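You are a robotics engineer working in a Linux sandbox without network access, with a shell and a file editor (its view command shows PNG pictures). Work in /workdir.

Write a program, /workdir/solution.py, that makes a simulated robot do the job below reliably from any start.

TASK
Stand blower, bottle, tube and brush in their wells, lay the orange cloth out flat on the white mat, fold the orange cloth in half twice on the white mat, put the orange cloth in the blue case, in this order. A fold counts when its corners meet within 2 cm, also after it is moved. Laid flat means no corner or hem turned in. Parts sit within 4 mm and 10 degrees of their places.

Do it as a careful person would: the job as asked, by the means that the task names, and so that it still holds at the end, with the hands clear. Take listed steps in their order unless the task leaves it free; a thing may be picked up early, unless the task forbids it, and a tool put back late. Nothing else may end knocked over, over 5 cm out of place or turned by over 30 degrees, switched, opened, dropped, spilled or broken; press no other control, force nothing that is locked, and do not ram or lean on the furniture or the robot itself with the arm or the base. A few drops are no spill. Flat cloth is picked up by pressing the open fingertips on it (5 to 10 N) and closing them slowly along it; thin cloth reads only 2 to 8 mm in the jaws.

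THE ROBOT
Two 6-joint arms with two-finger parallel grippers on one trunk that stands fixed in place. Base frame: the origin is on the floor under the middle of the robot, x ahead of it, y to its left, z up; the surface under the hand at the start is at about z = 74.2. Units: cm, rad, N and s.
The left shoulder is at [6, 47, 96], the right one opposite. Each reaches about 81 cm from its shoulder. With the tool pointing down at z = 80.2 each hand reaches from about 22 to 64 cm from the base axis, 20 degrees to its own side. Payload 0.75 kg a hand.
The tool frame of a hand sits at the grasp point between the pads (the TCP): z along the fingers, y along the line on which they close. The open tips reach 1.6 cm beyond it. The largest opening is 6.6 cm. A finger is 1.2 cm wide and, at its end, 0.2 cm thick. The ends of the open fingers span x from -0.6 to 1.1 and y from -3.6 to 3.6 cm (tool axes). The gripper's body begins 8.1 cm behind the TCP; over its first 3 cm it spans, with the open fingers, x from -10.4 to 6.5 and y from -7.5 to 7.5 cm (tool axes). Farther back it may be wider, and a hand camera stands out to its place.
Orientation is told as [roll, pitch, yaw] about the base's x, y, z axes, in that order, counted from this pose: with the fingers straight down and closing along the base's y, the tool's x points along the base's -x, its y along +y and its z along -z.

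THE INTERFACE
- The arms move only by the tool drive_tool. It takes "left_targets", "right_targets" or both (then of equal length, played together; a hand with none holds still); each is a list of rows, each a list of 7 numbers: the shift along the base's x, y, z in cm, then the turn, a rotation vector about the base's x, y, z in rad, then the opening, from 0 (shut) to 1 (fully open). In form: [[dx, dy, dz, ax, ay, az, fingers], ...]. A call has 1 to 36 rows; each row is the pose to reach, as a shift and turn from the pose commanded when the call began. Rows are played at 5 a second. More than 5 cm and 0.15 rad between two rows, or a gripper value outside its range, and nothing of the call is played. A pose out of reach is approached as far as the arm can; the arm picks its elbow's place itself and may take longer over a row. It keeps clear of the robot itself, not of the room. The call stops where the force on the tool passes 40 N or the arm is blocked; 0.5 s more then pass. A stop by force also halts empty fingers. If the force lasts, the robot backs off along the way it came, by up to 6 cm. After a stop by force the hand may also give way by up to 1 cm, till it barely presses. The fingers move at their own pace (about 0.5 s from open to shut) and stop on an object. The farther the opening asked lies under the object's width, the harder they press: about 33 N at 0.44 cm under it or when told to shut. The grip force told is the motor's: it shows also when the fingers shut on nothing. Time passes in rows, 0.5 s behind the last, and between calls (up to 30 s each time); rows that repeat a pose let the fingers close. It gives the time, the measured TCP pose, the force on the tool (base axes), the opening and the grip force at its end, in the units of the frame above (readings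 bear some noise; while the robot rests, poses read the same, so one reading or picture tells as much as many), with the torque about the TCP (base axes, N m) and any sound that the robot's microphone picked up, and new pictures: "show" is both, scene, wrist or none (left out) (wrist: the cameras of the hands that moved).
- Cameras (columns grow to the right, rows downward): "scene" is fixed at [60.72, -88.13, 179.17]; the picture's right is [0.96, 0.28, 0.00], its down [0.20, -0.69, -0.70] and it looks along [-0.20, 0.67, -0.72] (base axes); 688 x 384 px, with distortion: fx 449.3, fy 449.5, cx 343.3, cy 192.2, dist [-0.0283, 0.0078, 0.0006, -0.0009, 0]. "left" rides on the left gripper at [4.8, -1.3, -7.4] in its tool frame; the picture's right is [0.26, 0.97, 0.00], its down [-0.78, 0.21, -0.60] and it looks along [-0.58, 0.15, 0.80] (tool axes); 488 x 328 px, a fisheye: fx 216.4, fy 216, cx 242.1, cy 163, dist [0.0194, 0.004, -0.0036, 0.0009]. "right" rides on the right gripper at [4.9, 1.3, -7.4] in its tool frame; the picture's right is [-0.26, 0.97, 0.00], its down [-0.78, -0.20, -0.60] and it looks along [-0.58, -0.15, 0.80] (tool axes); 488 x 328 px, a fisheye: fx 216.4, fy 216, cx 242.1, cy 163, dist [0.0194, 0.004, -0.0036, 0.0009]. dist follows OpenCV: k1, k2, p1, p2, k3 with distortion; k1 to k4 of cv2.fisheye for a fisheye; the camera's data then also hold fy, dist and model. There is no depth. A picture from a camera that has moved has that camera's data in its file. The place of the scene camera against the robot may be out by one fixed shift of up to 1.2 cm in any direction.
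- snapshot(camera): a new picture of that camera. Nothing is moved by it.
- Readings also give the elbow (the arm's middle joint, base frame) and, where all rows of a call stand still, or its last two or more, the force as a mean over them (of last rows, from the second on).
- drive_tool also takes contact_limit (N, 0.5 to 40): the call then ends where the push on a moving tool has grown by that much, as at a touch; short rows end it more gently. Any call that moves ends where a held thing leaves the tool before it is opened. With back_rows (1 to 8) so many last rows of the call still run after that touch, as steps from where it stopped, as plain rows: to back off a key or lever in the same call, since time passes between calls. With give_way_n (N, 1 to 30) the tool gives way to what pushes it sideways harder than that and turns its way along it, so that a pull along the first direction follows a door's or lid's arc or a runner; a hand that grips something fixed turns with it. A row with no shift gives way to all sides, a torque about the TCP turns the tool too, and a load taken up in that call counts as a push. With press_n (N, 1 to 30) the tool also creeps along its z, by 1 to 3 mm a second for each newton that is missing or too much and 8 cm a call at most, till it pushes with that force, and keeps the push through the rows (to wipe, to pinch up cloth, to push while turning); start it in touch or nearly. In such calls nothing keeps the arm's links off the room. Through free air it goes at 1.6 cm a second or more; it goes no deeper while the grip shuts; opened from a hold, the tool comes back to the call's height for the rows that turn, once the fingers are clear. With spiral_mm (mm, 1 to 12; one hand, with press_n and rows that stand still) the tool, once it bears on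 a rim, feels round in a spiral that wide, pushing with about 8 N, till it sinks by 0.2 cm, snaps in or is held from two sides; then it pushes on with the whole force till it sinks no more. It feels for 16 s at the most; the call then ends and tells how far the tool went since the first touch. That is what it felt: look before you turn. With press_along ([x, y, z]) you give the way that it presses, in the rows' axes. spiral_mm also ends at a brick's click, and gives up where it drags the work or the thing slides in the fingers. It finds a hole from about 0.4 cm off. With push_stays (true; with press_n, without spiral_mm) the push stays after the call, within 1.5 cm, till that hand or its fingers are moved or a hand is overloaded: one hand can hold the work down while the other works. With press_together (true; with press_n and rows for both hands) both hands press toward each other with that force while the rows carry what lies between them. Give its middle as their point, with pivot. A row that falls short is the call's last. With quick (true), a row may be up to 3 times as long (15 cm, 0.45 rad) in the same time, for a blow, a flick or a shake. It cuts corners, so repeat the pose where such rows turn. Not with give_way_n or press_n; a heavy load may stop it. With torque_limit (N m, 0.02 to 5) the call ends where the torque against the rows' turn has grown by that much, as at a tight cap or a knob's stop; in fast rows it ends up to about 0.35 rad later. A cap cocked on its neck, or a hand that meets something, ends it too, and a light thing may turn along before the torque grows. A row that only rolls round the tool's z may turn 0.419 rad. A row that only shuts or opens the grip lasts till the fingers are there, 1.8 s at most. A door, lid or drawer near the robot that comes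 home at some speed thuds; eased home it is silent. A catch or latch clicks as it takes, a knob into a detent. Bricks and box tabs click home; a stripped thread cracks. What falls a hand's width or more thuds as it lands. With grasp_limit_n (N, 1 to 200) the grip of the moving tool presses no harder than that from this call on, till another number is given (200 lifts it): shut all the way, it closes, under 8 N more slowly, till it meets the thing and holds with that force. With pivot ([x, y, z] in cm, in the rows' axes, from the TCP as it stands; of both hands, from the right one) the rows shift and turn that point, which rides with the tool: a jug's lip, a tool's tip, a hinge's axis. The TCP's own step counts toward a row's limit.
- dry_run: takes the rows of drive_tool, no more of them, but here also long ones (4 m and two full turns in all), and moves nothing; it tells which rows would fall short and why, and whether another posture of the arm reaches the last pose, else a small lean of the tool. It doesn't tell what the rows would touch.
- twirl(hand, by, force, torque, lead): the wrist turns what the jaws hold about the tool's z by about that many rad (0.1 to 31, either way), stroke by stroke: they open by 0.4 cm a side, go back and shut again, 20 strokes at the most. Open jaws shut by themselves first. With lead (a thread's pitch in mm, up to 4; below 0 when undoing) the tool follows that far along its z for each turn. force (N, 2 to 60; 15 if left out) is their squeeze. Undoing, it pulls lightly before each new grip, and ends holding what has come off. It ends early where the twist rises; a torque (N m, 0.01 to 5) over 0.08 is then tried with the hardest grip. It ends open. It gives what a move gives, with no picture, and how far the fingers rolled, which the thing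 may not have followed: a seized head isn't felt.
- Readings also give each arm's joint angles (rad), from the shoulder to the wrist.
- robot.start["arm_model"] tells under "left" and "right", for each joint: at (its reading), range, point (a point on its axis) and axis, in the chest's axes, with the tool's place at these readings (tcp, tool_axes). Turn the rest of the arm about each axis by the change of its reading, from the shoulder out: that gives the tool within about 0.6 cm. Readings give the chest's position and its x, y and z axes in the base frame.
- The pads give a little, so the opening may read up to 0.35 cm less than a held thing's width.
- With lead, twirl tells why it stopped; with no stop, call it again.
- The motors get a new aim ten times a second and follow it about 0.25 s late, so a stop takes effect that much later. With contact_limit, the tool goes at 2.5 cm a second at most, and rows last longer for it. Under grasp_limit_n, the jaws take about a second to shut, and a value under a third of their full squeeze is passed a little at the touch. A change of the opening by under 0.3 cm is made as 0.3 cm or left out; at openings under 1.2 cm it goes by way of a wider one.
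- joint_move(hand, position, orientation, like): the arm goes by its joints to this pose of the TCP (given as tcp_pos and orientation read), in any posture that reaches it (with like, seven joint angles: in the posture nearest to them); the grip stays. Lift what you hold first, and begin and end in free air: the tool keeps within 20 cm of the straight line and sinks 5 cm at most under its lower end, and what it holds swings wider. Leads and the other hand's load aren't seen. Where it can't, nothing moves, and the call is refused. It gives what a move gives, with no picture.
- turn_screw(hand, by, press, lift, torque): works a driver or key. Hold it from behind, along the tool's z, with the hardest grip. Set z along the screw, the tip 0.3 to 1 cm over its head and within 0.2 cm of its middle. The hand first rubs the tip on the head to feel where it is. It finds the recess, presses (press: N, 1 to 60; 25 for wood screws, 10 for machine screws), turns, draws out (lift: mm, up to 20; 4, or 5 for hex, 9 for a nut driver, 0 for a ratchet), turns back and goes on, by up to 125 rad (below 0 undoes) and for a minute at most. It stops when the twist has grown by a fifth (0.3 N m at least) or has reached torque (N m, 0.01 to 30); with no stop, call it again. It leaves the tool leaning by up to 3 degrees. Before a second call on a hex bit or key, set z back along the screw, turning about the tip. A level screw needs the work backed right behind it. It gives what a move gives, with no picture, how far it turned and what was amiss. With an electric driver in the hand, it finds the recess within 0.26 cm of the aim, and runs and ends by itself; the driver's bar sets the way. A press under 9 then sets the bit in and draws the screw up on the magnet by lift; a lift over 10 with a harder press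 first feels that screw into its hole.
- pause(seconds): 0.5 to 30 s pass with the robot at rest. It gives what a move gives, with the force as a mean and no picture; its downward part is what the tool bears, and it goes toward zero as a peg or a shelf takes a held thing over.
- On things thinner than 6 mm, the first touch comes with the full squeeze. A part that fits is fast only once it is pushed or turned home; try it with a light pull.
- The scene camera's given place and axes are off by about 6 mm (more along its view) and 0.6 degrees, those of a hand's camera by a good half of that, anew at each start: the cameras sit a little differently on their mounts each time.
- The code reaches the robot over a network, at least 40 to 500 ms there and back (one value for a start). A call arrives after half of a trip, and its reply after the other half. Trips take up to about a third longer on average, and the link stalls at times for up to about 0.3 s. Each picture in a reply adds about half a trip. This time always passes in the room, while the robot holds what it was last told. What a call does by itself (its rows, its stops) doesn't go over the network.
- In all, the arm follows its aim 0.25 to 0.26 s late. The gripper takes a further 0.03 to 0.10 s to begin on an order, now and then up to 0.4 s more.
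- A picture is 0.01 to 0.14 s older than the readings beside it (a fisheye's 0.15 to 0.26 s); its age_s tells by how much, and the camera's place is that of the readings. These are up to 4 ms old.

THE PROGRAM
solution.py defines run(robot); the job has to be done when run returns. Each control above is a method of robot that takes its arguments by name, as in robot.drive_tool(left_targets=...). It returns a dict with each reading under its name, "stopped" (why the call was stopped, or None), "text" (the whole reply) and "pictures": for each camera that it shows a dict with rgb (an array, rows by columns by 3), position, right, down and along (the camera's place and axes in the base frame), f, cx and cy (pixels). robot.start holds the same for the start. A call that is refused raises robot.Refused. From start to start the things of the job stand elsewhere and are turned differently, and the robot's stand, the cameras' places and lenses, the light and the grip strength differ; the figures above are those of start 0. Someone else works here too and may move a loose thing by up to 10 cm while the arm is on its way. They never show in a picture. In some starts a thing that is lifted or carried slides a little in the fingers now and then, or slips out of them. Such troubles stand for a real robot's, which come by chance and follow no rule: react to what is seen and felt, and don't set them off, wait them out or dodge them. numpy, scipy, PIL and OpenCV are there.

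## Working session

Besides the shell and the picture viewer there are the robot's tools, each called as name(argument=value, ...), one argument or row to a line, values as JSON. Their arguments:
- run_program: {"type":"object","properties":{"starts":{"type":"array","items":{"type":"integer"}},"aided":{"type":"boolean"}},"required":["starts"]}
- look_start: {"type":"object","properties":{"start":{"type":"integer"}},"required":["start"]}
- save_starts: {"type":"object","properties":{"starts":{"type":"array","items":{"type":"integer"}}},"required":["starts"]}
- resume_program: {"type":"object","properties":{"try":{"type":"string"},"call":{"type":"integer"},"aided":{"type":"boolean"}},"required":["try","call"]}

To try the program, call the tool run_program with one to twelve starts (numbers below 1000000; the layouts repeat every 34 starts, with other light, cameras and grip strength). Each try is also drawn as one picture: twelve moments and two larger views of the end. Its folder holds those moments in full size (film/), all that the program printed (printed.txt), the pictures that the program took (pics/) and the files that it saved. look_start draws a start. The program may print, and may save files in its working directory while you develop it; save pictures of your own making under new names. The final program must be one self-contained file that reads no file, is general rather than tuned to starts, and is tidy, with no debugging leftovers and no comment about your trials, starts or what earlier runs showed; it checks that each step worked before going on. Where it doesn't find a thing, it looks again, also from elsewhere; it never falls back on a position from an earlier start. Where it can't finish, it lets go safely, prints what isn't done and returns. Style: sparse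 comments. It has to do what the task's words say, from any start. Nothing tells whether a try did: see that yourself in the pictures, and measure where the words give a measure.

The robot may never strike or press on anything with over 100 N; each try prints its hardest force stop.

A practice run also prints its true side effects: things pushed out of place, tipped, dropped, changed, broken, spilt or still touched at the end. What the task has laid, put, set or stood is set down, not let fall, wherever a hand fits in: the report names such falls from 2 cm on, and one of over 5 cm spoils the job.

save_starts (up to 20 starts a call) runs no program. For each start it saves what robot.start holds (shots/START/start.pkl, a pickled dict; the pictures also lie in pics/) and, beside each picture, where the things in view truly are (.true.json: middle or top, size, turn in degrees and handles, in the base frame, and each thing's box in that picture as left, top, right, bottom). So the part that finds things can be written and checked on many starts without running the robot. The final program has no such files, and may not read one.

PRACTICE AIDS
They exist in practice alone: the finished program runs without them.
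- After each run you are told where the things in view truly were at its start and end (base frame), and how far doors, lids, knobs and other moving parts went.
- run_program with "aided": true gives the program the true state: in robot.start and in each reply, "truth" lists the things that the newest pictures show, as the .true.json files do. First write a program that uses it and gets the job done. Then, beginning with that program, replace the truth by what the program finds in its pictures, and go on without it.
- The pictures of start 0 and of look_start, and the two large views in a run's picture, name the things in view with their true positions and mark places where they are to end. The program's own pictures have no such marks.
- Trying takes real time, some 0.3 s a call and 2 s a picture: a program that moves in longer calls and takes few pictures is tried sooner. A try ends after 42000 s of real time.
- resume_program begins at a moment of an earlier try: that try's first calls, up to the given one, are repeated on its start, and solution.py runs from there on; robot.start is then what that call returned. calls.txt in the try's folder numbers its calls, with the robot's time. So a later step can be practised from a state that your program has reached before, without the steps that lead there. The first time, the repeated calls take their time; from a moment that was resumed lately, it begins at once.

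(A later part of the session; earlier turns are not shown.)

```bash
cd /workdir && cat dev.py | head -120; cat steps.py; cat notes.py; cat show.sh; cat ed.py; nproc; free -g
```

```text
import pickle, time, os, glob
np.set_printoptions(suppress=True, linewidth=200, precision=2)
def state_of(c):
    d={k:v for k,v in c.__dict__.items() if k not in ('robot','left','right','arms','reading','holder','outline','packed')}; d['npacked']=[i.name for i in c.packed]
    a=[{k:v for k,v in arm.__dict__.items() if k not in ('rig','sightings','finger_edges')} for arm in c.arms]
    return d,a,{k:v for k,v in c.reading.items() if k!='pictures'}
class U(pickle.Unpickler):
    def find_class(self,m,n):
        return globals()[n] if n in globals() and isinstance(globals()[n],type) else super().find_class(m,n)
def plain(o):
    if isinstance(o,dict): return {k:plain(v) for k,v in o.items()}
    if isinstance(o,(list,tuple)): return type(o)(plain(v) for v in o)
    if type(o).__module__==__name__: return {'__cls':type(o).__name__,**plain(o.__dict__)}
    return o
def unplain(o):
    if isinstance(o,dict):
        d={k:unplain(v) for k,v in o.items()}
        if '__cls' in d:
            x=object.__new__(globals()[d.pop('__cls')]); x.__dict__.update(d); return x
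        return d
    if isinstance(o,(list,tuple)): return type(o)(unplain(v) for v in o)
    return o
def dump(o,name): pickle.dump(plain(o),open(name+'.pkl','wb'))
def load(name): return unplain(pickle.load(open(name if name.endswith('.pkl') else name+'.pkl','rb')))
def checkpoint(c,name):
    dump(state_of(c),name); print('CHECKPOINT',name,'t',c.reading['t'],flush=True)
def restore(cls,robot,name):
    d,a,rd=load(name)
    c=object.__new__(cls); c.__dict__.update(d); c.robot=robot
    c.reading={**rd,**(robot.start if robot else {})}
    c.arms=[]
    for x in a:
        arm=object.__new__(Arm); arm.__dict__.update(x); arm.rig=c; arm.sightings=[]; arm.finger_edges=None; c.arms.append(arm)
    c.arms=tuple(c.arms); c.left,c.right=c.arms
    c.packed=[i for i in c.items if i.name in d.get('npacked',[p.name for p in d.get('packed',[])])]; c.holder=c.outline=None; c.cloth_state='x'
    if len(c.packed)==4: c.heap=c.heap[:0]
    if c.case and len(c.case.place)==3: c.case=Case(*c.case.place)
    return c
def truth(c,name):
    return next((t for t in c.reading.get('truth',[]) if name in t['name']),None)
def sheet(ims,name,cols=3,scale=1):
    ims=[np.nan_to_num(i).clip(0,255).astype(np.uint8) for i in ims]
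    ims=[cv2.cvtColor(i,8) if i.ndim==2 else i for i in ims]
    H=max(i.shape[0] for i in ims); W=max(i.shape[1] for i in ims)
    ims=[cv2.copyMakeBorder(i,0,H-i.shape[0],0,W-i.shape[1],0) for i in ims]
    while len(ims)%cols: ims.append(ims[0]*0)
    im=np.vstack([np.hstack(ims[i:i+cols]) for i in range(0,len(ims),cols)])
    if scale!=1: im=cv2.resize(im,None,fx=scale,fy=scale,interpolation=cv2.INTER_AREA if scale<1 else cv2.INTER_CUBIC)
    cv2.imwrite(name,im[:,:,::-1])
def log(*a):
    print(*[str(x).replace('np.float64','').replace('array','') if not isinstance(x,float) else round(x,2) for x in a],file=open('log.txt','a'),flush=True)
def ct(c):
    t=truth(c,'cloth')
    return t and f"own {t['own_corners']} open {t['lies_open']} top {t['top_z']}"
class Exp:
    def __init__(s,robot,name):
        s.c=c=restore(Job if 'Job' in globals() else Folder,robot,name); c.__dict__.setdefault('misses',0); c.stale=0; c.strokes=np.zeros(5); c.wary=True; c.laid=None; s.ims=[]; s.t=time.time()
        for a in c.arms: a.grip=1.0 if a.opening>6.3 else 0.0 if a.opening<1 else a.opening/6.6
    def snap(s,*a,tag=''):
        c=s.c
        for x in a:
            v=c.scene() if x is None else c.look(x); im=v.rgb
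            if x is None:
                u=v.project(c.mat.point(0,0,12)).astype(int); x0=int(np.clip(u[0]-122,0,688-244)); y0=int(np.clip(u[1]-82,0,384-164))
                im=cv2.resize(im[y0:y0+164,x0:x0+244],None,fx=2,fy=2,interpolation=cv2.INTER_CUBIC)
            im=im.copy(); cv2.putText(im,f'{len(s.ims)} {tag}',(5,20),0,.6,(255,255,0),2); s.ims.append(im)
        log(len(s.ims)-1,tag,c.reading['t'],round(time.time()-s.t),ct(c),c.left.opening,c.right.opening)
        sheet(s.ims,'sheet.png',4,.8)
        return v
    def own(s): return np.array(truth(s.c,'cloth')['own_corners'])
def pinch(c,goals,width=4.0,force=4,z=MAT_Z,hover=6,rows=6):
    def at(a,h):
        p,R=goals[a]; return at_height(p,z+h)-R@TIP,R
    c.move({a:[at(a,hover)] for a in goals},{a:width/6.6 for a in goals})
    c.move({a:[at(a,0.8)] for a in goals},step=1.5); c.settle({a:at(a,0.8) for a in goals},.2,1)
    for a in goals:
        for k in range(4):
            z0=a.tip[2]
            r=c.call('drive_tool',**{a.name+'_targets':[[0]*6+[a.grip]]*5},press_n=force,press_along=[0,0,-1])
            log('  pressed',a.tip,r[a.name+'_contact_force'],r['stopped'],r['t'])
            if z0-a.tip[2]<0.08 and k or a.tip[2]<z+.35: break
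        r=c.call('drive_tool',**{a.name+'_targets':[[0]*6+[float(g)] for g in np.r_[np.linspace(a.grip,0,rows+1)[1:],0]]},press_n=force,press_along=[0,0,-1])
        a.grip=0; a.play[1:3]=1
        log('  closed',a.tip,r[a.name+'_contact_force'],r['stopped'],a.opening,r['t'],ct(c))
def held(c,x,z,half,turn,y=0):
    # turn: +45deg = far corner bisector, 0 = along x, -45deg = near corner bisector
    return {a:(c.mat.point(x,y+a.side*half,z),(0 if a.side>0 else np.pi)+a.side*turn) for a in c.arms}
def run2(c,*ws,**k): return c.trace({a:[w[a] for w in ws] for a in c.arms},**k)
def forces(c): return c.reading['left_contact_force'],c.reading['right_contact_force']
def lay(e,near=-15.5):
    c=e.c; L,R=c.arms
    c.move({a:[(a.pose[0]+6*UP,a.pose[1])] for a in c.arms})
    h=min(10,norm(L.tip-R.tip)/2)
    run2(c,held(c,-2,22,h,.2),held(c,0,33,9.5,0))
    run2(c,held(c,0,33,10.7,0),step=.4)
    r=run2(c,held(c,0,33,16,0),contact_limit=5,step=.4)
    d=norm(L.tip-R.tip); log('stretch',r,d,forces(c)); h=d/2-.5
    run2(c,held(c,6,33,h,0)); e.snap(None); log(forces(c))
    r=run2(c,held(c,near+30,30,h,0),held(c,near+27,25.5,h,0),held(c,near+14,13,h,-.2),held(c,near+3,3,h,-.7),held(c,near,.8,h,-.78),step=2)
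    log(r,forces(c),L.tip,R.tip); e.snap(None,L,R)
    c.fingers({L:.3,R:.3},3); e.snap(L,R)
    run2(c,held(c,near-3,.8,h+3,-.78),held(c,near-3,8,h+3,-.78),step=1)
    c.move({a:[(c.mat.point(-10,a.side*14,24),attitude(-a.side*.9,-.1))] for a in c.arms},{L:1,R:1}); e.snap(None,L,R)
def reach_pinch(c,a,p,yaw):
    for t in np.arange(0,.9,.1):
        A=attitude(yaw,t)
        if a.inverse(at_height(p,MAT_Z-.5)-A@TIP+1.5*heading(yaw),A) is not None: log('tilt',t); return p,A
def pinch2(c,goals,force=4,z=MAT_Z,rows=7,keep=1.0):
    # goals: arm -> (outer finger point, outward bearing, closing bearing, width)
    def at(a,h):
        p,out,cl,w=goals[a]; return at_height(p-keep*w/2*heading(out),z+h),cl
    def pose(a,h):
        p,cl=at(a,h); yaw=cl-np.pi/2
        for t in np.arange(0,.9,.05):
            A=attitude(yaw,t); wr=at(a,0)[0]-A@TIP-20*A[:,2]
            if norm(wr-a.shoulder)<EASY_REACH: break
        return p-A@TIP,A
    c.move({a:[pose(a,6)] for a in goals},{a:goals[a][3]/6.6 for a in goals})
import sys,glob,re
for d in sorted(sum([glob.glob(f'runs/{a}*') for a in sys.argv[1:]],[])):
    out=[];last=''
    for l in open(d+'/log.txt'):
        if l.startswith('SEEN') and 'area' in l:
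            m=re.match(r'SEEN (\d+) \S+ area (\d+) \w+ (?:\(([\d.]+))?',l); last=f"{m[1]}:{m[2]}"+(f"/{m[3][1:]}" if m[3] else '')
        elif l.startswith('STEP'): out.append(last+{'spread_once':'S','smooth':'m','first_fold':' F1','crease':' Cr','second_fold':' F2','stow':' ST'}.get(l.split()[1],' '+l.split()[1]))
        elif l.startswith('LOST'): out[-1]+='!'+re.sub(r'.*(slipped|not come|reach|where it|stayed).*',r'\1',l.strip())[:8]
        elif re.match(r'  (FOLDED|STOWED)',l): out[-1]+='='+(re.search(r'max ([\d.]+)',l) or '??')[1]
        elif l.startswith(('STOP','DONE','FAILED')): out.append('['+l.strip()[:40]+']')
    print(d[5:],' '.join(out))
import os
# usage: notes.py cols size half run:idx,idx ...
from lib import *
import sys,glob
cols,size,half=map(int,sys.argv[1:4]); ims=[]
for a in sys.argv[4:]:
    r,idx=a.split(':'); d=glob.glob('runs/'+r.replace('_','_start'))[0]
    if '-' in idx: i,j=map(int,idx.split('-')); idx=range(i,j+1)
    else: idx=map(int,idx.split(','))
    for i in idx:
        n=load(f'{d}/note{i:02d}'); o=Outline(n['views'],n['centre'])
        g=Grid(o.centre,half,2*half/size); v=o.views[int(os.environ.get('K',0))]
        im=np.nan_to_num(g.draw(v,v.rgb.astype(np.float32),MAT_Z+.1)).clip(0,255).astype(np.uint8)[::-1,::-1].copy()
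        im=cv2.addWeighted(im,2.2,cv2.GaussianBlur(im,(0,0),7),-1.2,0)
        px=lambda p: tuple(int(x) for x in (size-g.cell(p))[::-1])
        if n['own'] is not None:
            for p in n['own']: cv2.circle(im,px(p),4,(0,200,255),1); cv2.putText(im,'%.1f'%(p[2]-MAT_Z),tuple(np.add(px(p),(-10,-7)).tolist()),0,.35,(0,0,160),1)
        cv2.putText(im,f"{r}:{i} {n['open']} {o.area:.0f}",(4,size//2),0,.45,(0,0,160),1); ims.append(im)
sheet(ims,'v/a.png',cols)
#!/bin/bash
cd /workdir; f=""
python3 -c "
from PIL import Image; Image.new('RGB',(8,8)).save('v/a.png')"
for r in "$@"; do d=$(ls -d runs/${r}*|head -1); echo == $d; grep -vE "^SEEN [1-9]|^SEEN 0 [0-9]|closing|pinched mid|STEP|shape|true mid|^ *[~^]+$" $d/log.txt | grep -E "${G:-.}" | sed -E 's/ own .*//; s/ top [0-9.]* .*$//' | cut -c1-190; [ -f $d/sheet.png ] && f="$f $d/sheet.png"; done
[ -n "$f" ] && python3 mont.py 1 ${S:-1} $f
def sub(f,a,b,n=1):
    f='/workdir/'+f; s=open(f).read(); assert s.count(a)==n,(f,a,s.count(a)); open(f,'w').write(s.replace(a,b))
def cut(f,a,b,new):
    f='/workdir/'+f; s=open(f).read(); i=s.index(a); j=s.index(b,i) if b else len(s); open(f,'w').write(s[:i]+new+s[j:])
2
               total        used        free      shared  buff/cache   available
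Mem:               3           0           3           0           0           3
Swap:              0           0           0
```

```bash
cd /workdir && python3 - <<'E'
import ast
s=open('dev.py').read(); t=ast.parse(s)
last={}
for n in t.body:
    if isinstance(n,(ast.FunctionDef,ast.ClassDef)): last[n.name]=n
print(list(last))
for k in ['note','tell','rel','record','near','wide','held_log','popq']:
    print(ast.get_source_segment(s,last[k]))
E
grep -n "def viewpoint" -A22 src/d_items.py; grep -n "def look_at" -A16 src/d_items.py
```

```text
['state_of', 'U', 'plain', 'unplain', 'dump', 'load', 'checkpoint', 'restore', 'truth', 'sheet', 'log', 'ct', 'Exp', 'pinch', 'held', 'run2', 'forces', 'lay', 'reach_pinch', 'pinch2', 'overview', 'slope', 'press', 'pinch3', 'unpinch', 'tr', 'record', 'overlay', 'note', 'draw_note', 'snap', 'HOOK', 'zoom', 'lay_exp', 'pairs', 'seen', 'trial', 'close', 'stroke', 'corners_log', 'cc', 'eye', 'edge_trial', 'prows', 'finger_pose', 'grip_trial', 'Still', 'left_end', 'right_hem', 'rel', 'big', 'two', 'one', 'tiny', 'stages', 'popq', 'gather', 'topview', 'wide', 'side', 'hands', 'top', 'glide', 'relu', 'tell', 'corner_note', 'held_truly', 'near', 'staged', 'trail', 'corners_of', 'held_log']
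def note(c,o):
    t=truth(c,'cloth'); own=np.array(t['own_corners'])+getattr(c,'off',0) if t else None
    NOTES.append(dict(views=o.views,centre=o.centre,own=own,t=c.reading['t'],open=t and t['lies_open'],top=t and t['top_z'],mat=c.mat))
    dump(NOTES[-1],'note%02d'%(len(NOTES)-1))
    log('SEEN',len(NOTES)-1,c.reading['t'],'area',round(o.area),o.whole,t and (t['lies_open'],t['top_z']),
        ' '.join(f"{i}:{v.score:.2f}"+('*%d'%norm(own-v.point).argmin() if t and norm(own-v.point).min()<1.2 else '') for i,v in enumerate(o.vertices)))
def tell(c,tag):
    if not truth(c,'cloth'): return log(f'  {tag:8}',[a.opening for a in c.arms])
    o=c.mat.centre
    log(f'  {tag:8}',' '.join('%d:(%.1f %.1f %.1f)'%(i,*p) for i,p in enumerate(cc(c)-o)),'max',round(float(pairs(c).max()),1),[a.opening for a in c.arms],'R (%.1f %.1f %.1f)'%tuple(c.right.tip-o),'L (%.1f %.1f %.1f)'%tuple(c.left.tip-o),'top',truth(c,'cloth')['top_z'],(b:=truth(c,'blower')) and b['centre'][:2])
def rel(c,tag):
    if not truth(c,'cloth'): return log(tag,[(a.opening,c.reading[a.name+'_grasp_force']) for a in c.arms if a.opening<1.5])
    o=cc(c); m=o.mean(0); p=pairs(c)
    log(tag,'mid',m[:2],' '.join(f'{i}:({a:.1f} {b:.1f} {z:.1f})' for i,(a,b,z) in enumerate(np.c_[(o-m)[:,:2],o[:,2]-MAT_Z])),'pairs',p,[(a.opening,c.reading[a.name+'_grasp_force']) for a in c.arms if a.opening<1.5],'top',truth(c,'cloth')['top_z'])
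def record(cls,robot,body):
    c=cls(robot) if isinstance(cls,type) else cls; c0=Rig.look; shots=[]
    def look(self,arm):
        v=c0(self,arm); v.truth=self.reading.get('truth'); v.t=self.reading['t']; shots.append(v); return v
    Rig.look=look
    call0=Rig.call; n=[0]
    def call(self,tool,**k):
        r=call0(self,tool,**k); n[0]+=1
        m=truth(self,'mat')
        if m and self.mat is not None and hasattr(self,'calibrated') and not hasattr(self,'off'): self.off=self.mat.centre-m['top']
        if r.get('stopped') and 'contact_limit' not in k: log('STOP',n[0],r['stopped'])
        return r
    Rig.call=call; Rig.ncalls=n
    f0=Rig.follow
    def follow(self,paths,*a,**k):
        if len(getattr(self,'packed',[]))==4:
            B=self.obstacles(); who=[f.name for f in traceback.extract_stack()[-5:-1]]
            if self.right in paths:
                g=min((norm((p+HAND_BALLS[:,:3]@R.T)[:,None]-B[:,:3])-HAND_BALLS[:,3:]-B[:,3]).min() for p,R in paths[self.right])
                if g<2: log('NEAR items',float(g),*who)
            N=len(next(iter(paths.values()))); P={a:paths.get(a,[a.pose]*N) for a in self.arms}
            g=min(arms_gap({a:P[a][i] for a in P}) for i in range(N))
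            if g<.5: log('NEAR arms',float(g),*who)
        return f0(self,paths,*a,**k)
    Rig.follow=follow
    try: body(c)
    except Exception as ex:
        log('FAILED',c.reading['t'],traceback.format_exc()[-600:]); print('FAILED',repr(ex))
    dump(shots,'shots')
def near(c,tag,a):
    v=c.look(a); x=145 if a.side>0 else 120
    im=cv2.resize(v.rgb[20:198,x:x+221][::-1,::-1],(260,210),interpolation=cv2.INTER_CUBIC); im=(255*(im/255.)**.7).astype(np.uint8); im=cv2.addWeighted(im,1.8,cv2.GaussianBlur(im,(0,0),6),-.8,0)
    cv2.putText(im,f'{a.name[0]} {tag} {v.opening}',(3,204),0,.45,(0,0,255),1); SNAPS.append(im); sheet(SNAPS,'sheet.png',6,1)
def wide(c,tag,arm,n=6):
    im=c.look(arm).rgb[0:250,90:400]; im=cv2.resize(im,(260,210),interpolation=cv2.INTER_AREA); cv2.putText(im,tag,(3,14),0,.45,(0,0,255),1); SNAPS.append(im); sheet(SNAPS,'sheet.png',n,1)
def held_log(c):
    if not truth(c,'cloth'): return
    L=c.left; o=cc(c); o=o[np.argsort(norm(o-L.tip))[:2]]; H=(o-L.tip)@L.pose[1]; log('  HELD',H.ravel(),'apart',norm(H[0]-H[1]),L.opening)
def popq():
    with open('/workdir/queue.json','r+') as f:
        fcntl.flock(f,fcntl.LOCK_EX); q=json.load(f); v=q.pop(0); f.seek(0); f.truncate(); json.dump(q,f)
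    return v
45:    def viewpoint(self, arm, target, height, swing=0.0, back=0.25, dip=0.42):
46-        """A pose from which the target shows well clear of the fingers, or None."""
47-        yaw = bearing(target - arm.shoulder) + swing
48-        for back in np.arange(back, 1.6, 0.1):
49-            R = attitude(yaw, max(np.arctan(back) - dip, -0.15))
50-            pose = at_height(target - back * height * heading(yaw), TABLE_Z + height) - R @ arm.mount[0], R
51-            if arm.reaches(pose) and self.room(pose) > 1:
52-                return pose
53-        return None
54-
55-    def look_at(self, arm, target, height=27.0, swing=0.0):
56-        pose = self.viewpoint(arm, target, height, swing)
57-        if pose is None:
58-            return None
59-        self.take_turn(arm)
60-        self.rise(arm)
61-        self.go(arm, pose, grip=1.0, step=3.5, rest=2)
62-        return self.look(arm)
63-
64-    def lookouts(self, last=None):
65-        """Pictures of the place where a thing was last, then of the whole table."""
66-        places = [] if last is None else [(last, 27, 0.5), (last, 27, -0.5)]
67-        places += [(self.mat.point(x, y), 36, swing) for x, y, swing in (
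55:    def look_at(self, arm, target, height=27.0, swing=0.0):
56-        pose = self.viewpoint(arm, target, height, swing)
57-        if pose is None:
58-            return None
59-        self.take_turn(arm)
60-        self.rise(arm)
61-        self.go(arm, pose, grip=1.0, step=3.5, rest=2)
62-        return self.look(arm)
63-
64-    def lookouts(self, last=None):
65-        """Pictures of the place where a thing was last, then of the whole table."""
66-        places = [] if last is None else [(last, 27, 0.5), (last, 27, -0.5)]
67-        places += [(self.mat.point(x, y), 36, swing) for x, y, swing in (
68-            (12, 34, 0), (8, 24, 0.6), (12, 44, -0.6), (-10, 40, 0), (0, 0, 0), (0, -30, 0), (15, -15, 0.5), (-12, -48, 0))]
69-        for target, height, swing in places:
70-            view = self.look_at(min(self.arms, key=lambda arm: norm(target - arm.shoulder) + 14 * arm.side), target, height, swing)
71-            if view:
```

```bash
cd /workdir && grep -n "^class Rig" -A150 src/a_core.py | cut -d- -f2- | head -175
```

```text
570:class Rig:
    """The robot: both arms, their cameras and the scene camera."""

    def __init__(self, robot):
        self.robot = robot
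        self.reading = robot.start
        self.left, self.right = Arm(self, "left"), Arm(self, "right")
        self.arms = self.left, self.right
        self.scene_pose = None
        self.scene_white = np.ones(3)

    def call(self, tool, **arguments):
        try:
            reply = getattr(self.robot, tool)(**arguments)
        except self.robot.Refused as refusal:
            raise Trouble(f"{tool} was refused: {refusal}") from refusal
        self.reading = {**self.reading, **reply}
        return reply

    def look(self, arm):
        return arm.view({**self.reading, **self.call("snapshot", camera=arm.name)})

    def scene(self, reply=None):
        view = View((reply or self.call("snapshot", camera="scene"))["pictures"]["scene"])
        view.white = self.scene_white
        return view.placed(*self.scene_pose) if self.scene_pose else view

    def follow(self, paths, grips=None, rest=1, **options):
        """Plays equally long lists of poses, one for each arm; gives the reason for a stop, if any."""
        grips = grips or {}
        paths = {arm: list(path) + [path[-1]] * rest for arm, path in paths.items()}
        count = len(next(iter(paths.values())))
        openings = {arm: np.r_[np.linspace(arm.grip, grips.get(arm, arm.grip), count - rest + 1)[1:],
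                               [grips.get(arm, arm.grip)] * rest] for arm in paths}
        for arm, path in paths.items():
            if count > 36:
                arm.rows(path, openings[arm])
        for part in np.array_split(np.arange(count), -(-count // 36)):
            before = {arm: arm.q for arm in paths}
            plans = {arm: arm.rows([path[i] for i in part], openings[arm][part], 3 if options.get("quick") else 1)
                     for arm, path in paths.items()}
            reply = self.call("drive_tool", **{arm.name + "_targets": plan[0] for arm, plan in plans.items()}, **options)
            for arm, (_, q, play) in plans.items():
                # a joint that has not moved has only taken up play
                taken_up = np.clip(play + (q - arm.q) / arm.FRICTION, -1, 1)
                arm.play = play if reply["stopped"] else np.where(np.abs(arm.q - before[arm]) > 0.005, play, taken_up)
                arm.grip = openings[arm][part[-1]]
            if reply["stopped"]:
                return reply["stopped"]
        return None

    def move(self, routes, grips=None, step=2.5, rest=1, **options):
        """Sweeps each arm through its list of poses, all in step."""
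        def rows_for(arm, leg):
            poses = arm.sweep(*routes[arm][leg:leg + 2], np.linspace(0, 1, 7))
            return 6 * max(max(norm(b[0] - a[0]) / step, norm(rotvec(b[1] @ a[1].T)) / min(0.1, 0.06 * step))
                           for a, b in zip(poses, poses[1:]))

        routes = {arm: [arm.pose] + list(route) for arm, route in routes.items()}
        paths = {arm: [] for arm in routes}
        for leg in range(len(next(iter(routes.values()))) - 1):
            shares = np.linspace(0, 1, int(max(rows_for(arm, leg) for arm in routes)) + 2)[1:]
            for arm, route in routes.items():
                paths[arm] += arm.sweep(*route[leg:leg + 2], shares)
        return self.follow(paths, grips, rest, **options)

    def trace(self, routes, grips=None, step=2.0, rest=1, leans=None, **options):
        """Moves the fingertips through lists of (point, bearing of closing), all in step."""
        nodes, leans = {}, {**dict.fromkeys(routes, np.zeros(3)), **(leans or {})}
        for arm, route in routes.items():
            closing = route[0][1] + wrap(arm.closing - route[0][1])
            nodes[arm] = np.array([[*arm.tip, closing]] + [[*point, angle] for point, angle in route])
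        misfit = {arm: rotvec(arm.pose[1] @ arm.hand(n[0, :3], n[0, 3], leans[arm])[1].T) for arm, n in nodes.items()}
        rows = np.max([np.maximum(norm(np.diff(n[:, :3], axis=0)) / step, np.abs(np.diff(n[:, 3])) / 0.09)
                       for n in nodes.values()], axis=0)
        rows[0] = max(rows[0], max(norm(m) for m in misfit.values()) / 0.08, 1)
        marks = np.r_[0, np.cumsum(rows)]
        times = np.linspace(0, marks[-1], int(marks[-1]) + 2)[1:]
        paths = {arm: [] for arm in routes}
        for arm, n in nodes.items():
            for time in times:
                node = np.array([np.interp(time, marks, column) for column in n.T])
                R = rot(misfit[arm] * max(0, 1 - time / marks[1])) @ arm.hand(node[:3], node[3], leans[arm])[1]
                paths[arm].append((node[:3] - R @ TIP, R))
        return self.follow(paths, grips, rest, **options)

    def go(self, arm, *poses, grip=None, **options):
        return self.move({arm: poses}, None if grip is None else {arm: grip}, **options)

    def lower(self, arm, pose, heights, **options):
        """Comes down towards a pose in stages, each of which corrects what friction left of the last."""
        for height in heights:
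            if self.go(arm, (pose[0] + height * UP, pose[1]), step=0.8, **options):
                return False
        return True

    def fingers(self, grips, rows=2, **options):
        """Sets the openings and leaves the arms as they are."""
        targets = {arm.name + "_targets": [[0.0] * 6 + [float(g)] for g in np.r_[np.linspace(arm.grip, grip, rows + 1)[1:], grip]]
                   for arm, grip in grips.items()}
        for arm, grip in grips.items():
            arm.grip = grip
        return self.call("drive_tool", **targets, **options)
```

```bash
cd /workdir && grep -n "def view" -A32 src/a_core.py | cut -d- -f2- | head -60; grep -n "def colours" -A10 src/a_core.py| cut -d- -f2-; grep -E "^SEEN" runs/241*/log.txt | cut -c1-80; cat t34.py
```

```text
460:    def view(self, reading):
        view = View(reading["pictures"][self.name])
        view.q = np.array(reading[self.name + "_joint angles"])[JOINTS]
        view.opening = reading[self.name + "_opening"]
        view.white = self.white
        p, R = self.nominal(view.q)
        if self.mount is None:
            self.mount = R.T @ (view.p - p), R.T @ view.R
        view.hidden = self.hidden if view.opening > FULL_OPEN - 0.3 else None
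        # the camera's given place is finer than the joint readings
        _, _, points, axes = self.forward(view.q, np.zeros_like(self.errors))
        J = np.vstack([np.cross(axes, view.p - points).T, 20 * axes.T])
        miss = np.r_[view.p - p - R @ self.mount[0], 20 * rotvec(view.R @ (R @ self.mount[1]).T)]
        view.q = view.q + np.linalg.solve(J.T @ J + 25 * np.eye(6), J.T @ miss)
        return self.corrected(view)

    def corrected(self, view, errors=None):
        tool = self.forward(view.q, errors)[:2]
        view = view.placed(*self.camera(*tool, errors))
        view.tool = tool
        return view

    # -- calibration

    def fit(self, scale):
        def misses(e):
            parts = [e / self.PRIOR * scale]
            for view, (points, pixels, normal) in self.sightings:
                parts.append(0.5 * ((self.corrected(view, e).project(points) - pixels) * normal).sum(1))
            if self.finger_edges:
                view, points, pixels, normal = self.finger_edges
                seen = view.placed(*self.camera(np.zeros(3), np.eye(3), e)).project(points)
                parts.append(0.7 * ((seen - pixels) * normal).sum(1))
175:    def colours(self, blur=0.7):
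        rgb = cv2.GaussianBlur(self.rgb.astype(np.float32), (0, 0), blur) / self.white.astype(np.float32)
        if self.hidden is not None:
            rgb[self.hidden] = np.nan
        return rgb

    def across(self, points, tangents, reach):
        """Pixel strips that cross an outline from its left to its right."""
        uv = self.project(points)
        t = unit(self.project(points + 0.02 * unit(tangents)) - uv)
        normal = np.c_[-t[:, 1], t[:, 0]]
SEEN 0 VARIANT {'state': '139_start120', 'do': ['auto', 'auto', 'auto', 'auto', 
SEEN 0 750.2 area 808 True (0.94, 75.6) 0:0.77*2 1:0.41*3 2:0.27*0 3:0.76*1
SEEN 1 774.0 area 803 True (0.94, 75.7) 0:0.78*2 1:0.47*3 2:0.41*0 3:0.75*1
SEEN 2 796.5 area 809 True (0.95, 75.7) 0:0.51*2 1:0.45*3 2:0.57*0 3:0.79*1
SEEN 3 816.6 area 822 False (0.96, 75.6) 0:0.00 1:0.00 2:0.64*2 3:0.73*3 4:0.84*
SEEN 4 856.7 area 797 True (0.92, 75.7) 0:0.77*2 1:0.63*3 2:0.49*0 3:0.77*1
SEEN 5 882.5 area 824 False (0.97, 75.3) 0:0.77*2 1:0.50*3 2:0.36*0 3:0.63*1 4:0
SEEN 6 901.3 area 801 False (0.93, 75.8) 0:0.00 1:0.77*2 2:0.83*3 3:0.47*0 4:0.6
from lib import *
import sys
n=load(sys.argv[1]); o=Outline(n['views'],n['centre']); ims=[]
for v in o.views[:4]:
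    c,b=o.cover(v); im=np.dstack([c*255,b*200,o.mask*120])[::-1,::-1][140:460,140:460]; ims+=[v.rgb,im]
sheet(ims,'v/a.png',4,.8)
```

```bash
cd /workdir && python3 t34.py runs/241_start120/note03; grep -n "hidden" src/*.py | cut -c1-200
```

```text
src/a_core.py:133:        self.hidden = None
src/a_core.py:177:        if self.hidden is not None:
src/a_core.py:178:            rgb[self.hidden] = np.nan
src/a_core.py:331:        self.hidden = None
src/a_core.py:468:        view.hidden = self.hidden if view.opening > FULL_OPEN - 0.3 else None
src/a_core.py:521:        self.hidden = ndimage.binary_dilation(ndimage.binary_fill_holes(np.isin(blobs, rim[rim > 0])), iterations=3)
```

View /workdir/v/a.png

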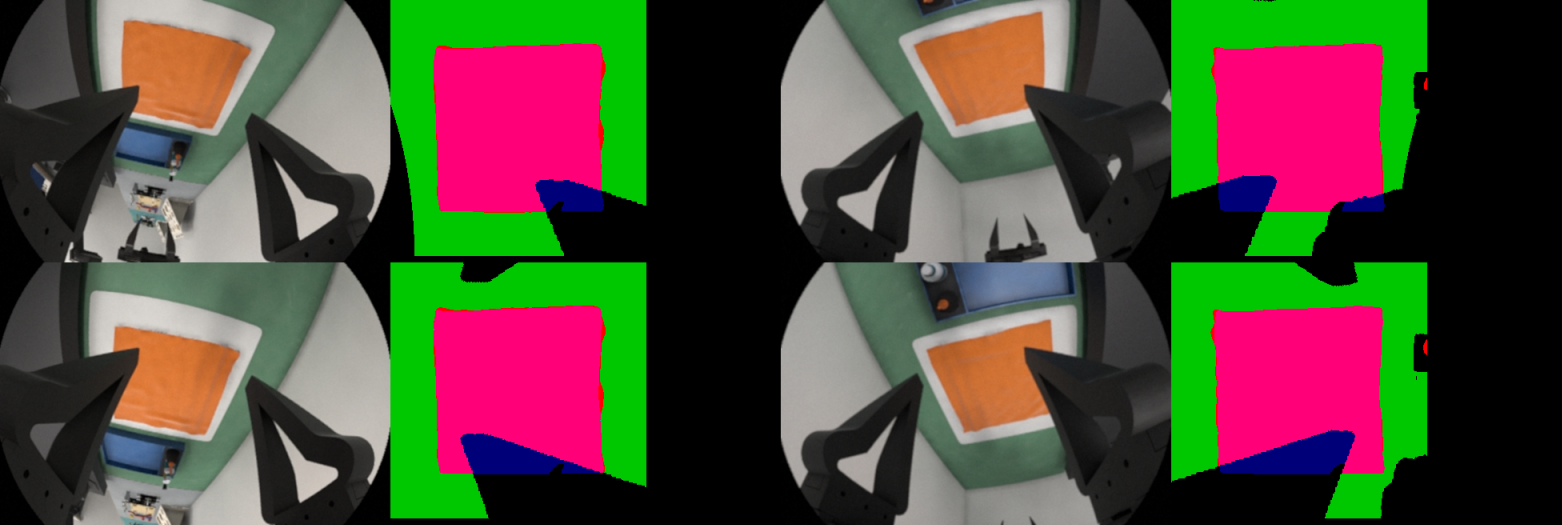

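```bash
cd /workdir && grep -nE "^SEEN|LOST" runs/139_start112/log.txt | cut -c1-110; cat > t35.py <<'E'
from lib import *
import sys
d=sys.argv[1]; shots=load(d+'/shots'); ims=[]
notes=[load(f) for f in sorted(glob.glob(d+'/note*.pkl'))]
for i,n in enumerate(notes):
    o=Outline(n['views'],n['centre']); t1=notes[i+1]['t']-3 if i+1<len(notes) else 1e9
    for v in [v for v in shots if n['t']<v.t<min(t1,n['t']+15)][:2]:
        bad=ndimage.binary_erosion(o.mask,iterations=9)&o.cover(v)[1]; a=bad.sum()*o.grid.step**2
        if a>5:
            print(i,v.t,round(a))
            c,b=o.cover(v); ims+=[v.rgb,np.dstack([c*255,b*200,bad*255])[::-1,::-1][140:460,140:460]]
if ims: sheet(ims[:8],'v/a.png',4,.8)
E
python3 t35.py runs/139_start112
```

```text
120:SEEN 0 488.2 area 153 True (0.19, 81.6) 0:0.33 1:0.02 2:0.00 3:0.00 4:0.80*3
128:SEEN 1 530.1 area 395 True (0.51, 78.2) 0:0.80 1:0.11 2:0.05*3 3:0.00 4:0.00 5:0.01 6:0.58
136:LOST Lost('the cloth did not come between the fingers') 
137:SEEN 2 562.1 area 418 True (0.52, 77.6) 0:0.12 1:0.28*3 2:0.00 3:0.56*1 4:0.00 5:0.01
142:LOST Lost('the cloth is not where it was') 
143:SEEN 3 578.3 area 420 True (0.52, 77.6) 0:0.11 1:0.21*3 2:0.00 3:0.64*1 4:0.00 5:0.00
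152:SEEN 4 620.7 area 453 True (0.55, 77.8) 0:0.71 1:0.02*3 2:0.80*1
160:SEEN 5 666.5 area 801 True (0.96, 75.6) 0:0.53*2 1:0.77*3 2:0.86*0 3:0.55*1
165:LOST Lost('the cloth is not where it was') 
166:SEEN 6 681.7 area 793 True (0.96, 75.6) 0:0.58*2 1:0.00 2:0.96*3 3:0.96*0 4:0.77*1
173:SEEN 7 702.6 area 813 True (0.97, 75.4) 0:0.71*2 1:0.90*3 2:0.81*0 3:0.80*1
178:LOST Lost('the cloth is not where it was') 
179:SEEN 8 717.9 area 817 True (0.97, 75.4) 0:0.83*2 1:0.77*3 2:0.72*0 3:0.83*1
187:SEEN 9 739.1 area 815 True (0.97, 75.5) 0:0.71*2 1:0.92*3 2:0.80*0 3:0.81*1
192:LOST Lost('the cloth is not where it was') 
193:SEEN 10 755.3 area 811 True (0.97, 75.5) 0:0.75*2 1:0.00 2:0.00 3:0.96*3 4:0.88*0 5:0.86*1
200:SEEN 11 787.6 area 411 True (0.5, 75.7) 0:0.00 1:0.00 2:0.04*3 3:0.76 4:0.90 5:0.82*0
208:SEEN 12 806.9 area 416 True (0.51, 75.5) 0:0.69*3 1:0.74 2:0.74 3:0.76*0 4:0.00 5:0.00
221:SEEN 13 850.7 area 208 True (0.27, 76.5) 0:0.84*3 1:0.82 2:0.78 3:0.84
235:SEEN 14 900.7 area 227 True (0.26, 76.9) 0:0.85*1 1:0.94 2:0.85 3:0.35
2 568.5 15
5 670.5 16
7 706.7 21
9 744.0 24
```

View /workdir/v/a.png

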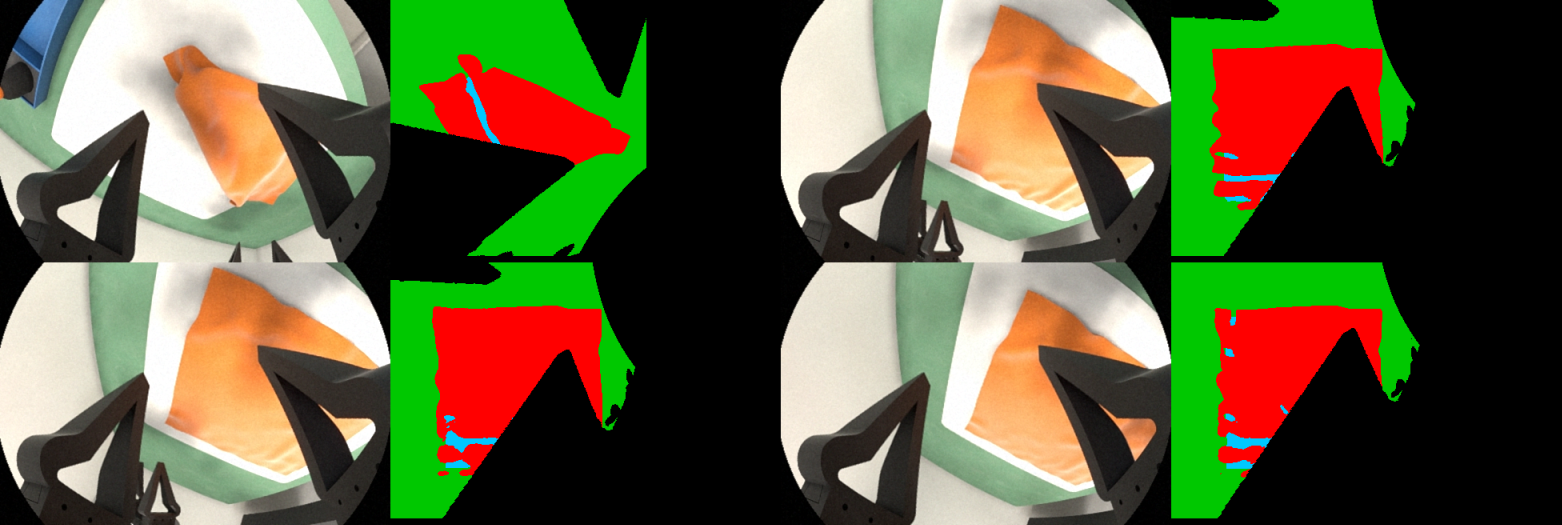

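```bash
cd /workdir && cat > t36.py <<'E'
import lib
from lib import *
def new(rgb):
    red, green, blue = np.moveaxis(rgb, -1, 0)
    clipped = red > 238
    return np.maximum(red - green, clipped * (red - blue)) > 0.085 * (rgb.sum(-1) + 20)
old=lib.is_orange
for d in sorted(glob.glob('runs/139_*')):
    shots=load(d+'/shots'); notes=[load(f) for f in sorted(glob.glob(d+'/note*.pkl'))][:11]; out=[]
    for f in (old,new):
        lib.is_orange=f; A=[];M=[];N=[]
        for i,n in enumerate(notes):
            o=Outline(n['views'],n['centre']); A.append(o.area); N.append(len(o.vertices))
            M+=[(ndimage.binary_erosion(o.mask,iterations=9)&o.cover(v)[1]).sum()*o.grid.step**2 for v in [v for v in shots if n['t']<v.t<n['t']+9][:2]]
        out.append((np.array(A),max(M),sum(N)))
    print(d,shots[-1].white,'dA',np.round(out[1][0]-out[0][0]),'moved',round(out[0][1]),round(out[1][1]),'vert',out[0][2],out[1][2])
E
python3 t36.py
```

```text
runs/139_start102 [0.96 1.01 1.03] dA [0. 0. 0. 0. 0. 0. 1. 0. 0. 0. 0.] moved 0 0 vert 52 52
runs/139_start103 [0.97 1.   1.02] dA [ 0.  5.  4. 18. 10. 24. 12. 19. 19. 17.  2.] moved 105 3 vert 46 49
runs/139_start104 [0.99 1.01 1.  ] dA [0. 0. 0. 0. 2. 2. 3. 2. 5. 4. 0.] moved 0 0 vert 50 51
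runs/139_start106 [1.01 1.01 0.98] dA [0. 0. 0. 0. 1. 0. 2. 2. 0. 0. 0.] moved 0 0 vert 46 46
runs/139_start107 [0.98 1.   1.02] dA [0. 0. 0. 0. 0. 1. 0. 0. 0. 0. 0.] moved 0 0 vert 51 51
runs/139_start108 [0.99 1.   1.01] dA [ 0.  4. 18. 12. 16. 25. 15. 16.  6.  9.  1.] moved 5 0 vert 45 45
runs/139_start109 [0.99 0.99 1.02] dA [ 0.  3.  1.  0.  8.  7. 11. 12.  8.  1.  1.] moved 0 0 vert 47 47
runs/139_start110 [1. 1. 1.] dA [0. 1. 4. 6. 4. 8. 2. 7. 5. 2. 4.] moved 2 0 vert 48 46
runs/139_start111 [0.99 1.   1.01] dA [0. 2. 4. 3. 3. 8. 7. 3. 9. 5. 8.] moved 2 2 vert 55 54
runs/139_start112 [1. 1. 1.] dA [ 0. 21. 11. 12.  9. 18. 21. 23. 16. 23. 25.] moved 24 7 vert 55 48
runs/139_start113 [0.99 1.01 1.  ] dA [0. 0. 0. 0. 0. 0. 0. 0. 0. 0. 0.] moved 0 0 vert 63 63
runs/139_start120 [1.01 1.   0.99] dA [0. 0. 0. 0. 0. 0. 0. 0. 0. 0. 0.] moved 0 0 vert 55 55
```

```bash
cd /workdir && cp -r src src_bak17 && cat > p1.py <<'E'
from ed import *
sub('src/e_outline.py','clipped * (green - blue))','clipped * (red - blue))')
sub('src/e_outline.py','''        self.whole = np.sum(ndimage.binary_dilation(self.mask, iterations=2) & ~cloth & ~bare) < 25
''','''        self.unseen = at_height(self.grid.xy[ndimage.binary_dilation(self.mask, iterations=2) & ~cloth & ~bare], MAT_Z)
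        self.whole = len(self.unseen) < 25
''')
f='src/f_cloth.py'
sub(f,'def cloth_views(self, centre, height, dip):','def cloth_views(self, centre, height):')
sub(f,'0.7, dip)','0.7, 0.37)')
sub(f,'swing + dip - 0.37))]','swing))]')
sub(f,'self.cloth_views(centre, height, 0.37)','self.cloth_views(centre, height)')
sub(f,'self.cloth_views(outline.centre, height, 0.37)','self.cloth_views(outline.centre, height)')
sub(f,'''                    outline = Outline(outline.views + self.cloth_views(outline.centre, height, 0.62), outline.centre)
''','''                    aim = outline.centre + (0.5, 0.2, 0) * (outline.unseen[len(outline.unseen) // 2] - outline.centre)
                    outline = Outline(outline.views + self.cloth_views(aim, height), outline.centre)
''')
cut(f,'                tell(self, "on")  #D','                self.cloth_at = self.cloth_at + np.mean','''                tell(self, "on")  #D
                ends = {arm: arm.tip + track[-1] - track[0] for arm, track in tracks.items()}
                self.bear_down({arm: [(point - track[0], 0.0) for point in [*track[1:], track[-1]]] for arm, track in tracks.items()}, press)
                tell(self, "shoved"); log("  ends", *[(arm.tip - track[-1])[:2] for arm, track in tracks.items()])  #D
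                if relax:
                    self.bear_down({arm: [(0.8 * at_height(arm.tip - end, 0.0), 0.0)] * 2 for arm, end in ends.items()}, press)
''')
sub(f,'def shove(self, options, press=4):','def shove(self, options, press=4, relax=False):')
sub(f,'V.get("press", 4))','relax=True)')
sub(f,'def release(self, sweeps, leans=None):','def release(self, sweeps):')
sub(f,''' for arm, sweep in sweeps.items()},
                   step=1.0, leans=leans)''',''' for arm, sweep in sweeps.items()}, step=1.0)''')
E
python3 p1.py && ./build.sh flat.py && python3 steps.py 139; python3 notes.py 8 200 21 139_103:2-17 139_109:2-9
```

```text
139_start102 [STOP 284 stopped in row 3 (right hand): ] 0:188/.22S 1:322/.4S!not come 2:331/.4S 3:444/.53S!not come 4:450/.54S 5:800/.93m 6:820/.95m 7:833/.98S 8:817/.95m 9:818/.94m 10:820/.95m 11:829/.96m 12:840/.97 F1 13:433/.49 Cr 14:423/.51 F2=3.7 15:220/.28 ST=2.6 16:238/.26S [STOP 588 stopped in row 4 (right hand): ] [STOP 589 stopped in row 3 (right hand): ] 17:141/.18S 18:313/.39S 19:349/.42S 20:375/.45S 21:377/.46S [FAILED Traceback (most recent call last)]
139_start103 0:218/.26S 1:293/.37S 2:411/.51S 3:744/.89S 4:779/.94m 5:765/.92m 6:768/.92m 7:754/.91m!where it 8:754/.91m 9:753/.91m 10:754/.91m 11:736/.89S 12:726/.87S 13:796/.95m 14:810/.97m 15:810/.97m 16:817/.0m 17:814/.0m 18:814/.98S 19:787/.95m 20:785/.95m 21:786/.95m [FAILED Traceback (most recent call last)]
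139_start104 [STOP 196 stopped in row 3 (right hand): ] 0:198/.24S!not come 1:224/.26S 2:334/.41S 3:550/.64S 4:398/.5S 5:775/.91m 6:840/.98m 7:841/.98m 8:844/.99 F1 9:429/.5 Cr 10:426/.52 F2=9.1 11:190/.23S 12:202/.26S 13:211/.28S 14:296/.37S 15:350/.44S 16:187/.25S 17:199/.26S 18:209/.27S 19:298/.37S 20:300/.36S 21:294/.35S [FAILED Traceback (most recent call last)]
139_start106 [STOP 292 stopped in row 3 (right hand): ] [STOP 393 stopped in row 3 (right hand): ] 0:182/.22S 1:357/.44S!not come 2:373/.46S!not come 3:369/.46S 4:445/.53S 5:749/.88S 6:813/.95m 7:832/.98m 8:838/.98m 9:846/.99m 10:848/.99 F1 11:428/.5 Cr 12:429/.49 F2=2.8 13:206/.25S 14:210/.27S 15:360/.43S 16:358/.45S 17:473/.57S 18:795/.94m 19:797/.94m 20:809/.95m 21:807/.95m [FAILED Traceback (most recent call last)]
139_start107 [STOP 196 stopped in row 3 (right hand): ] [STOP 208 stopped in row 3 (right hand): ] 0:172/.21S 1:275/.35S 2:341/.41S 3:317/.4S 4:325/.41S 5:774/.9m 6:837/.98S 7:841/.97m 8:842/.97m 9:846/.98 F1 [STOP 474 stopped in row 5 (left hand): t] 10:438/.51 Cr 11:429/.51 F2=4.2 12:225/.28S 13:377/.46S!not come 14:373/.46S!not come 15:367/.45S!not come 16:364/.45S 17:332/.41S 18:383/.45S 19:308/.36S 20:254/.33S 21:247/.31S [FAILED Traceback (most recent call last)]
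139_start108 0:170/.21S 1:338/.42S 2:596/.72S 3:797/.94m 4:828/.97m 5:826/.99m 6:835/.99m 7:824/.97 F1 8:425/.5 Cr 9:418/.51 F2=5.3 10:213/.26 ST=6.4 [DONE 752.7 [467]]
139_start109 [STOP 265 stopped in row 3 (right hand): ] 0:179/.2S 1:300/.37S 2:323/.38S 3:298/.36S 4:793/.92m 5:821/.96m 6:824/.97m 7:830/.96m 8:833/.97 F1 9:428/.51 Cr 10:427/.5 F2=5.0 11:212/.28S 12:189/.25S 13:313/.39S 14:302/.38S 15:825/.96m 16:833/.98m 17:828/.96m 18:835/.96m 19:836/.98S 20:817/.96m 21:816/.96m [FAILED Traceback (most recent call last)]
139_start110 [STOP 208 stopped in row 3 (right hand): ] 0:204/.24S 1:437/.53S 2:583/.69S 3:754/.89m 4:780/.91m 5:798/.94m 6:807/.94m 7:822/.97m 8:824/.97 F1 9:422/.5 Cr 10:422/.51 F2=3.7 11:209/.27 ST=3.2 12:245/.28S 13:136/.19S 14:266/.34S 15:333/.41S!not come 16:344/.43S 17:418/.52S 18:510/.6S 19:740/.88S 20:669/.78S 21:757/.89m!where it [FAILED Traceback (most recent call last)]
139_start111 0:173/.21S 1:405/.49S 2:554/.67S 3:599/.71S 4:638/.76S 5:592/.71S 6:582/.7S 7:529/.64S 8:718/.86S 9:741/.89S!not come 10:755/.9m 11:765/.9m 12:758/.91m 13:754/.9m 14:757/.91m 15:763/.91m 16:769/.93S 17:790/.94m 18:792/.94m 19:815/.97S 20:752/.9S 21:734/.89S [FAILED Traceback (most recent call last)]
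139_start112 [STOP 252 stopped in row 3 (right hand): ] 0:153/.19S 1:395/.51S!not come 2:418/.52S!where it 3:420/.52S 4:453/.55S 5:801/.96m!where it 6:793/.96m 7:813/.97m!where it 8:817/.97m 9:815/.97m!where it 10:811/.97 F1 11:411/.5 Cr 12:416/.51 F2=2.8 13:208/.27 ST=3.2 [DONE 903.7 [479]]
139_start113 0:187/.22S 1:373/.46S 2:556/.65S 3:553/.65S 4:542/.64S [STOP 357 stopped in row 14 (right hand):] [STOP 366 stopped in row 5 (left hand): t]!slipped 5:299/.37S 6:279/.35S 7:263/.33S!not come 8:269/.34S 9:335/.4S 10:388/.46S!not come 11:387/.47S 12:465/.56S 13:799/.93m 14:799/.93m 15:799/.93m 16:799/.93m 17:801/.94S 18:678/.8S 19:747/.86m 20:749/.88m 21:750/.88m [FAILED Traceback (most recent call last)]
139_start120 0:180/.21S [STOP 273 stopped in row 5 (left hand): t] 1:288/.36S 2:300/.37S!not come 3:305/.38S 4:267/.33S 5:259/.32S 6:272/.34S 7:443/.53S 8:810/.94m 9:808/.94m 10:817/.96m 11:819/.96m 12:821/.96S 13:769/.9m 14:769/.9m 15:768/.9m 16:786/.92m 17:808/.94S 18:786/.93m 19:799/.94m 20:798/.94m 21:800/.94m [FAILED Traceback (most recent call last)]
```

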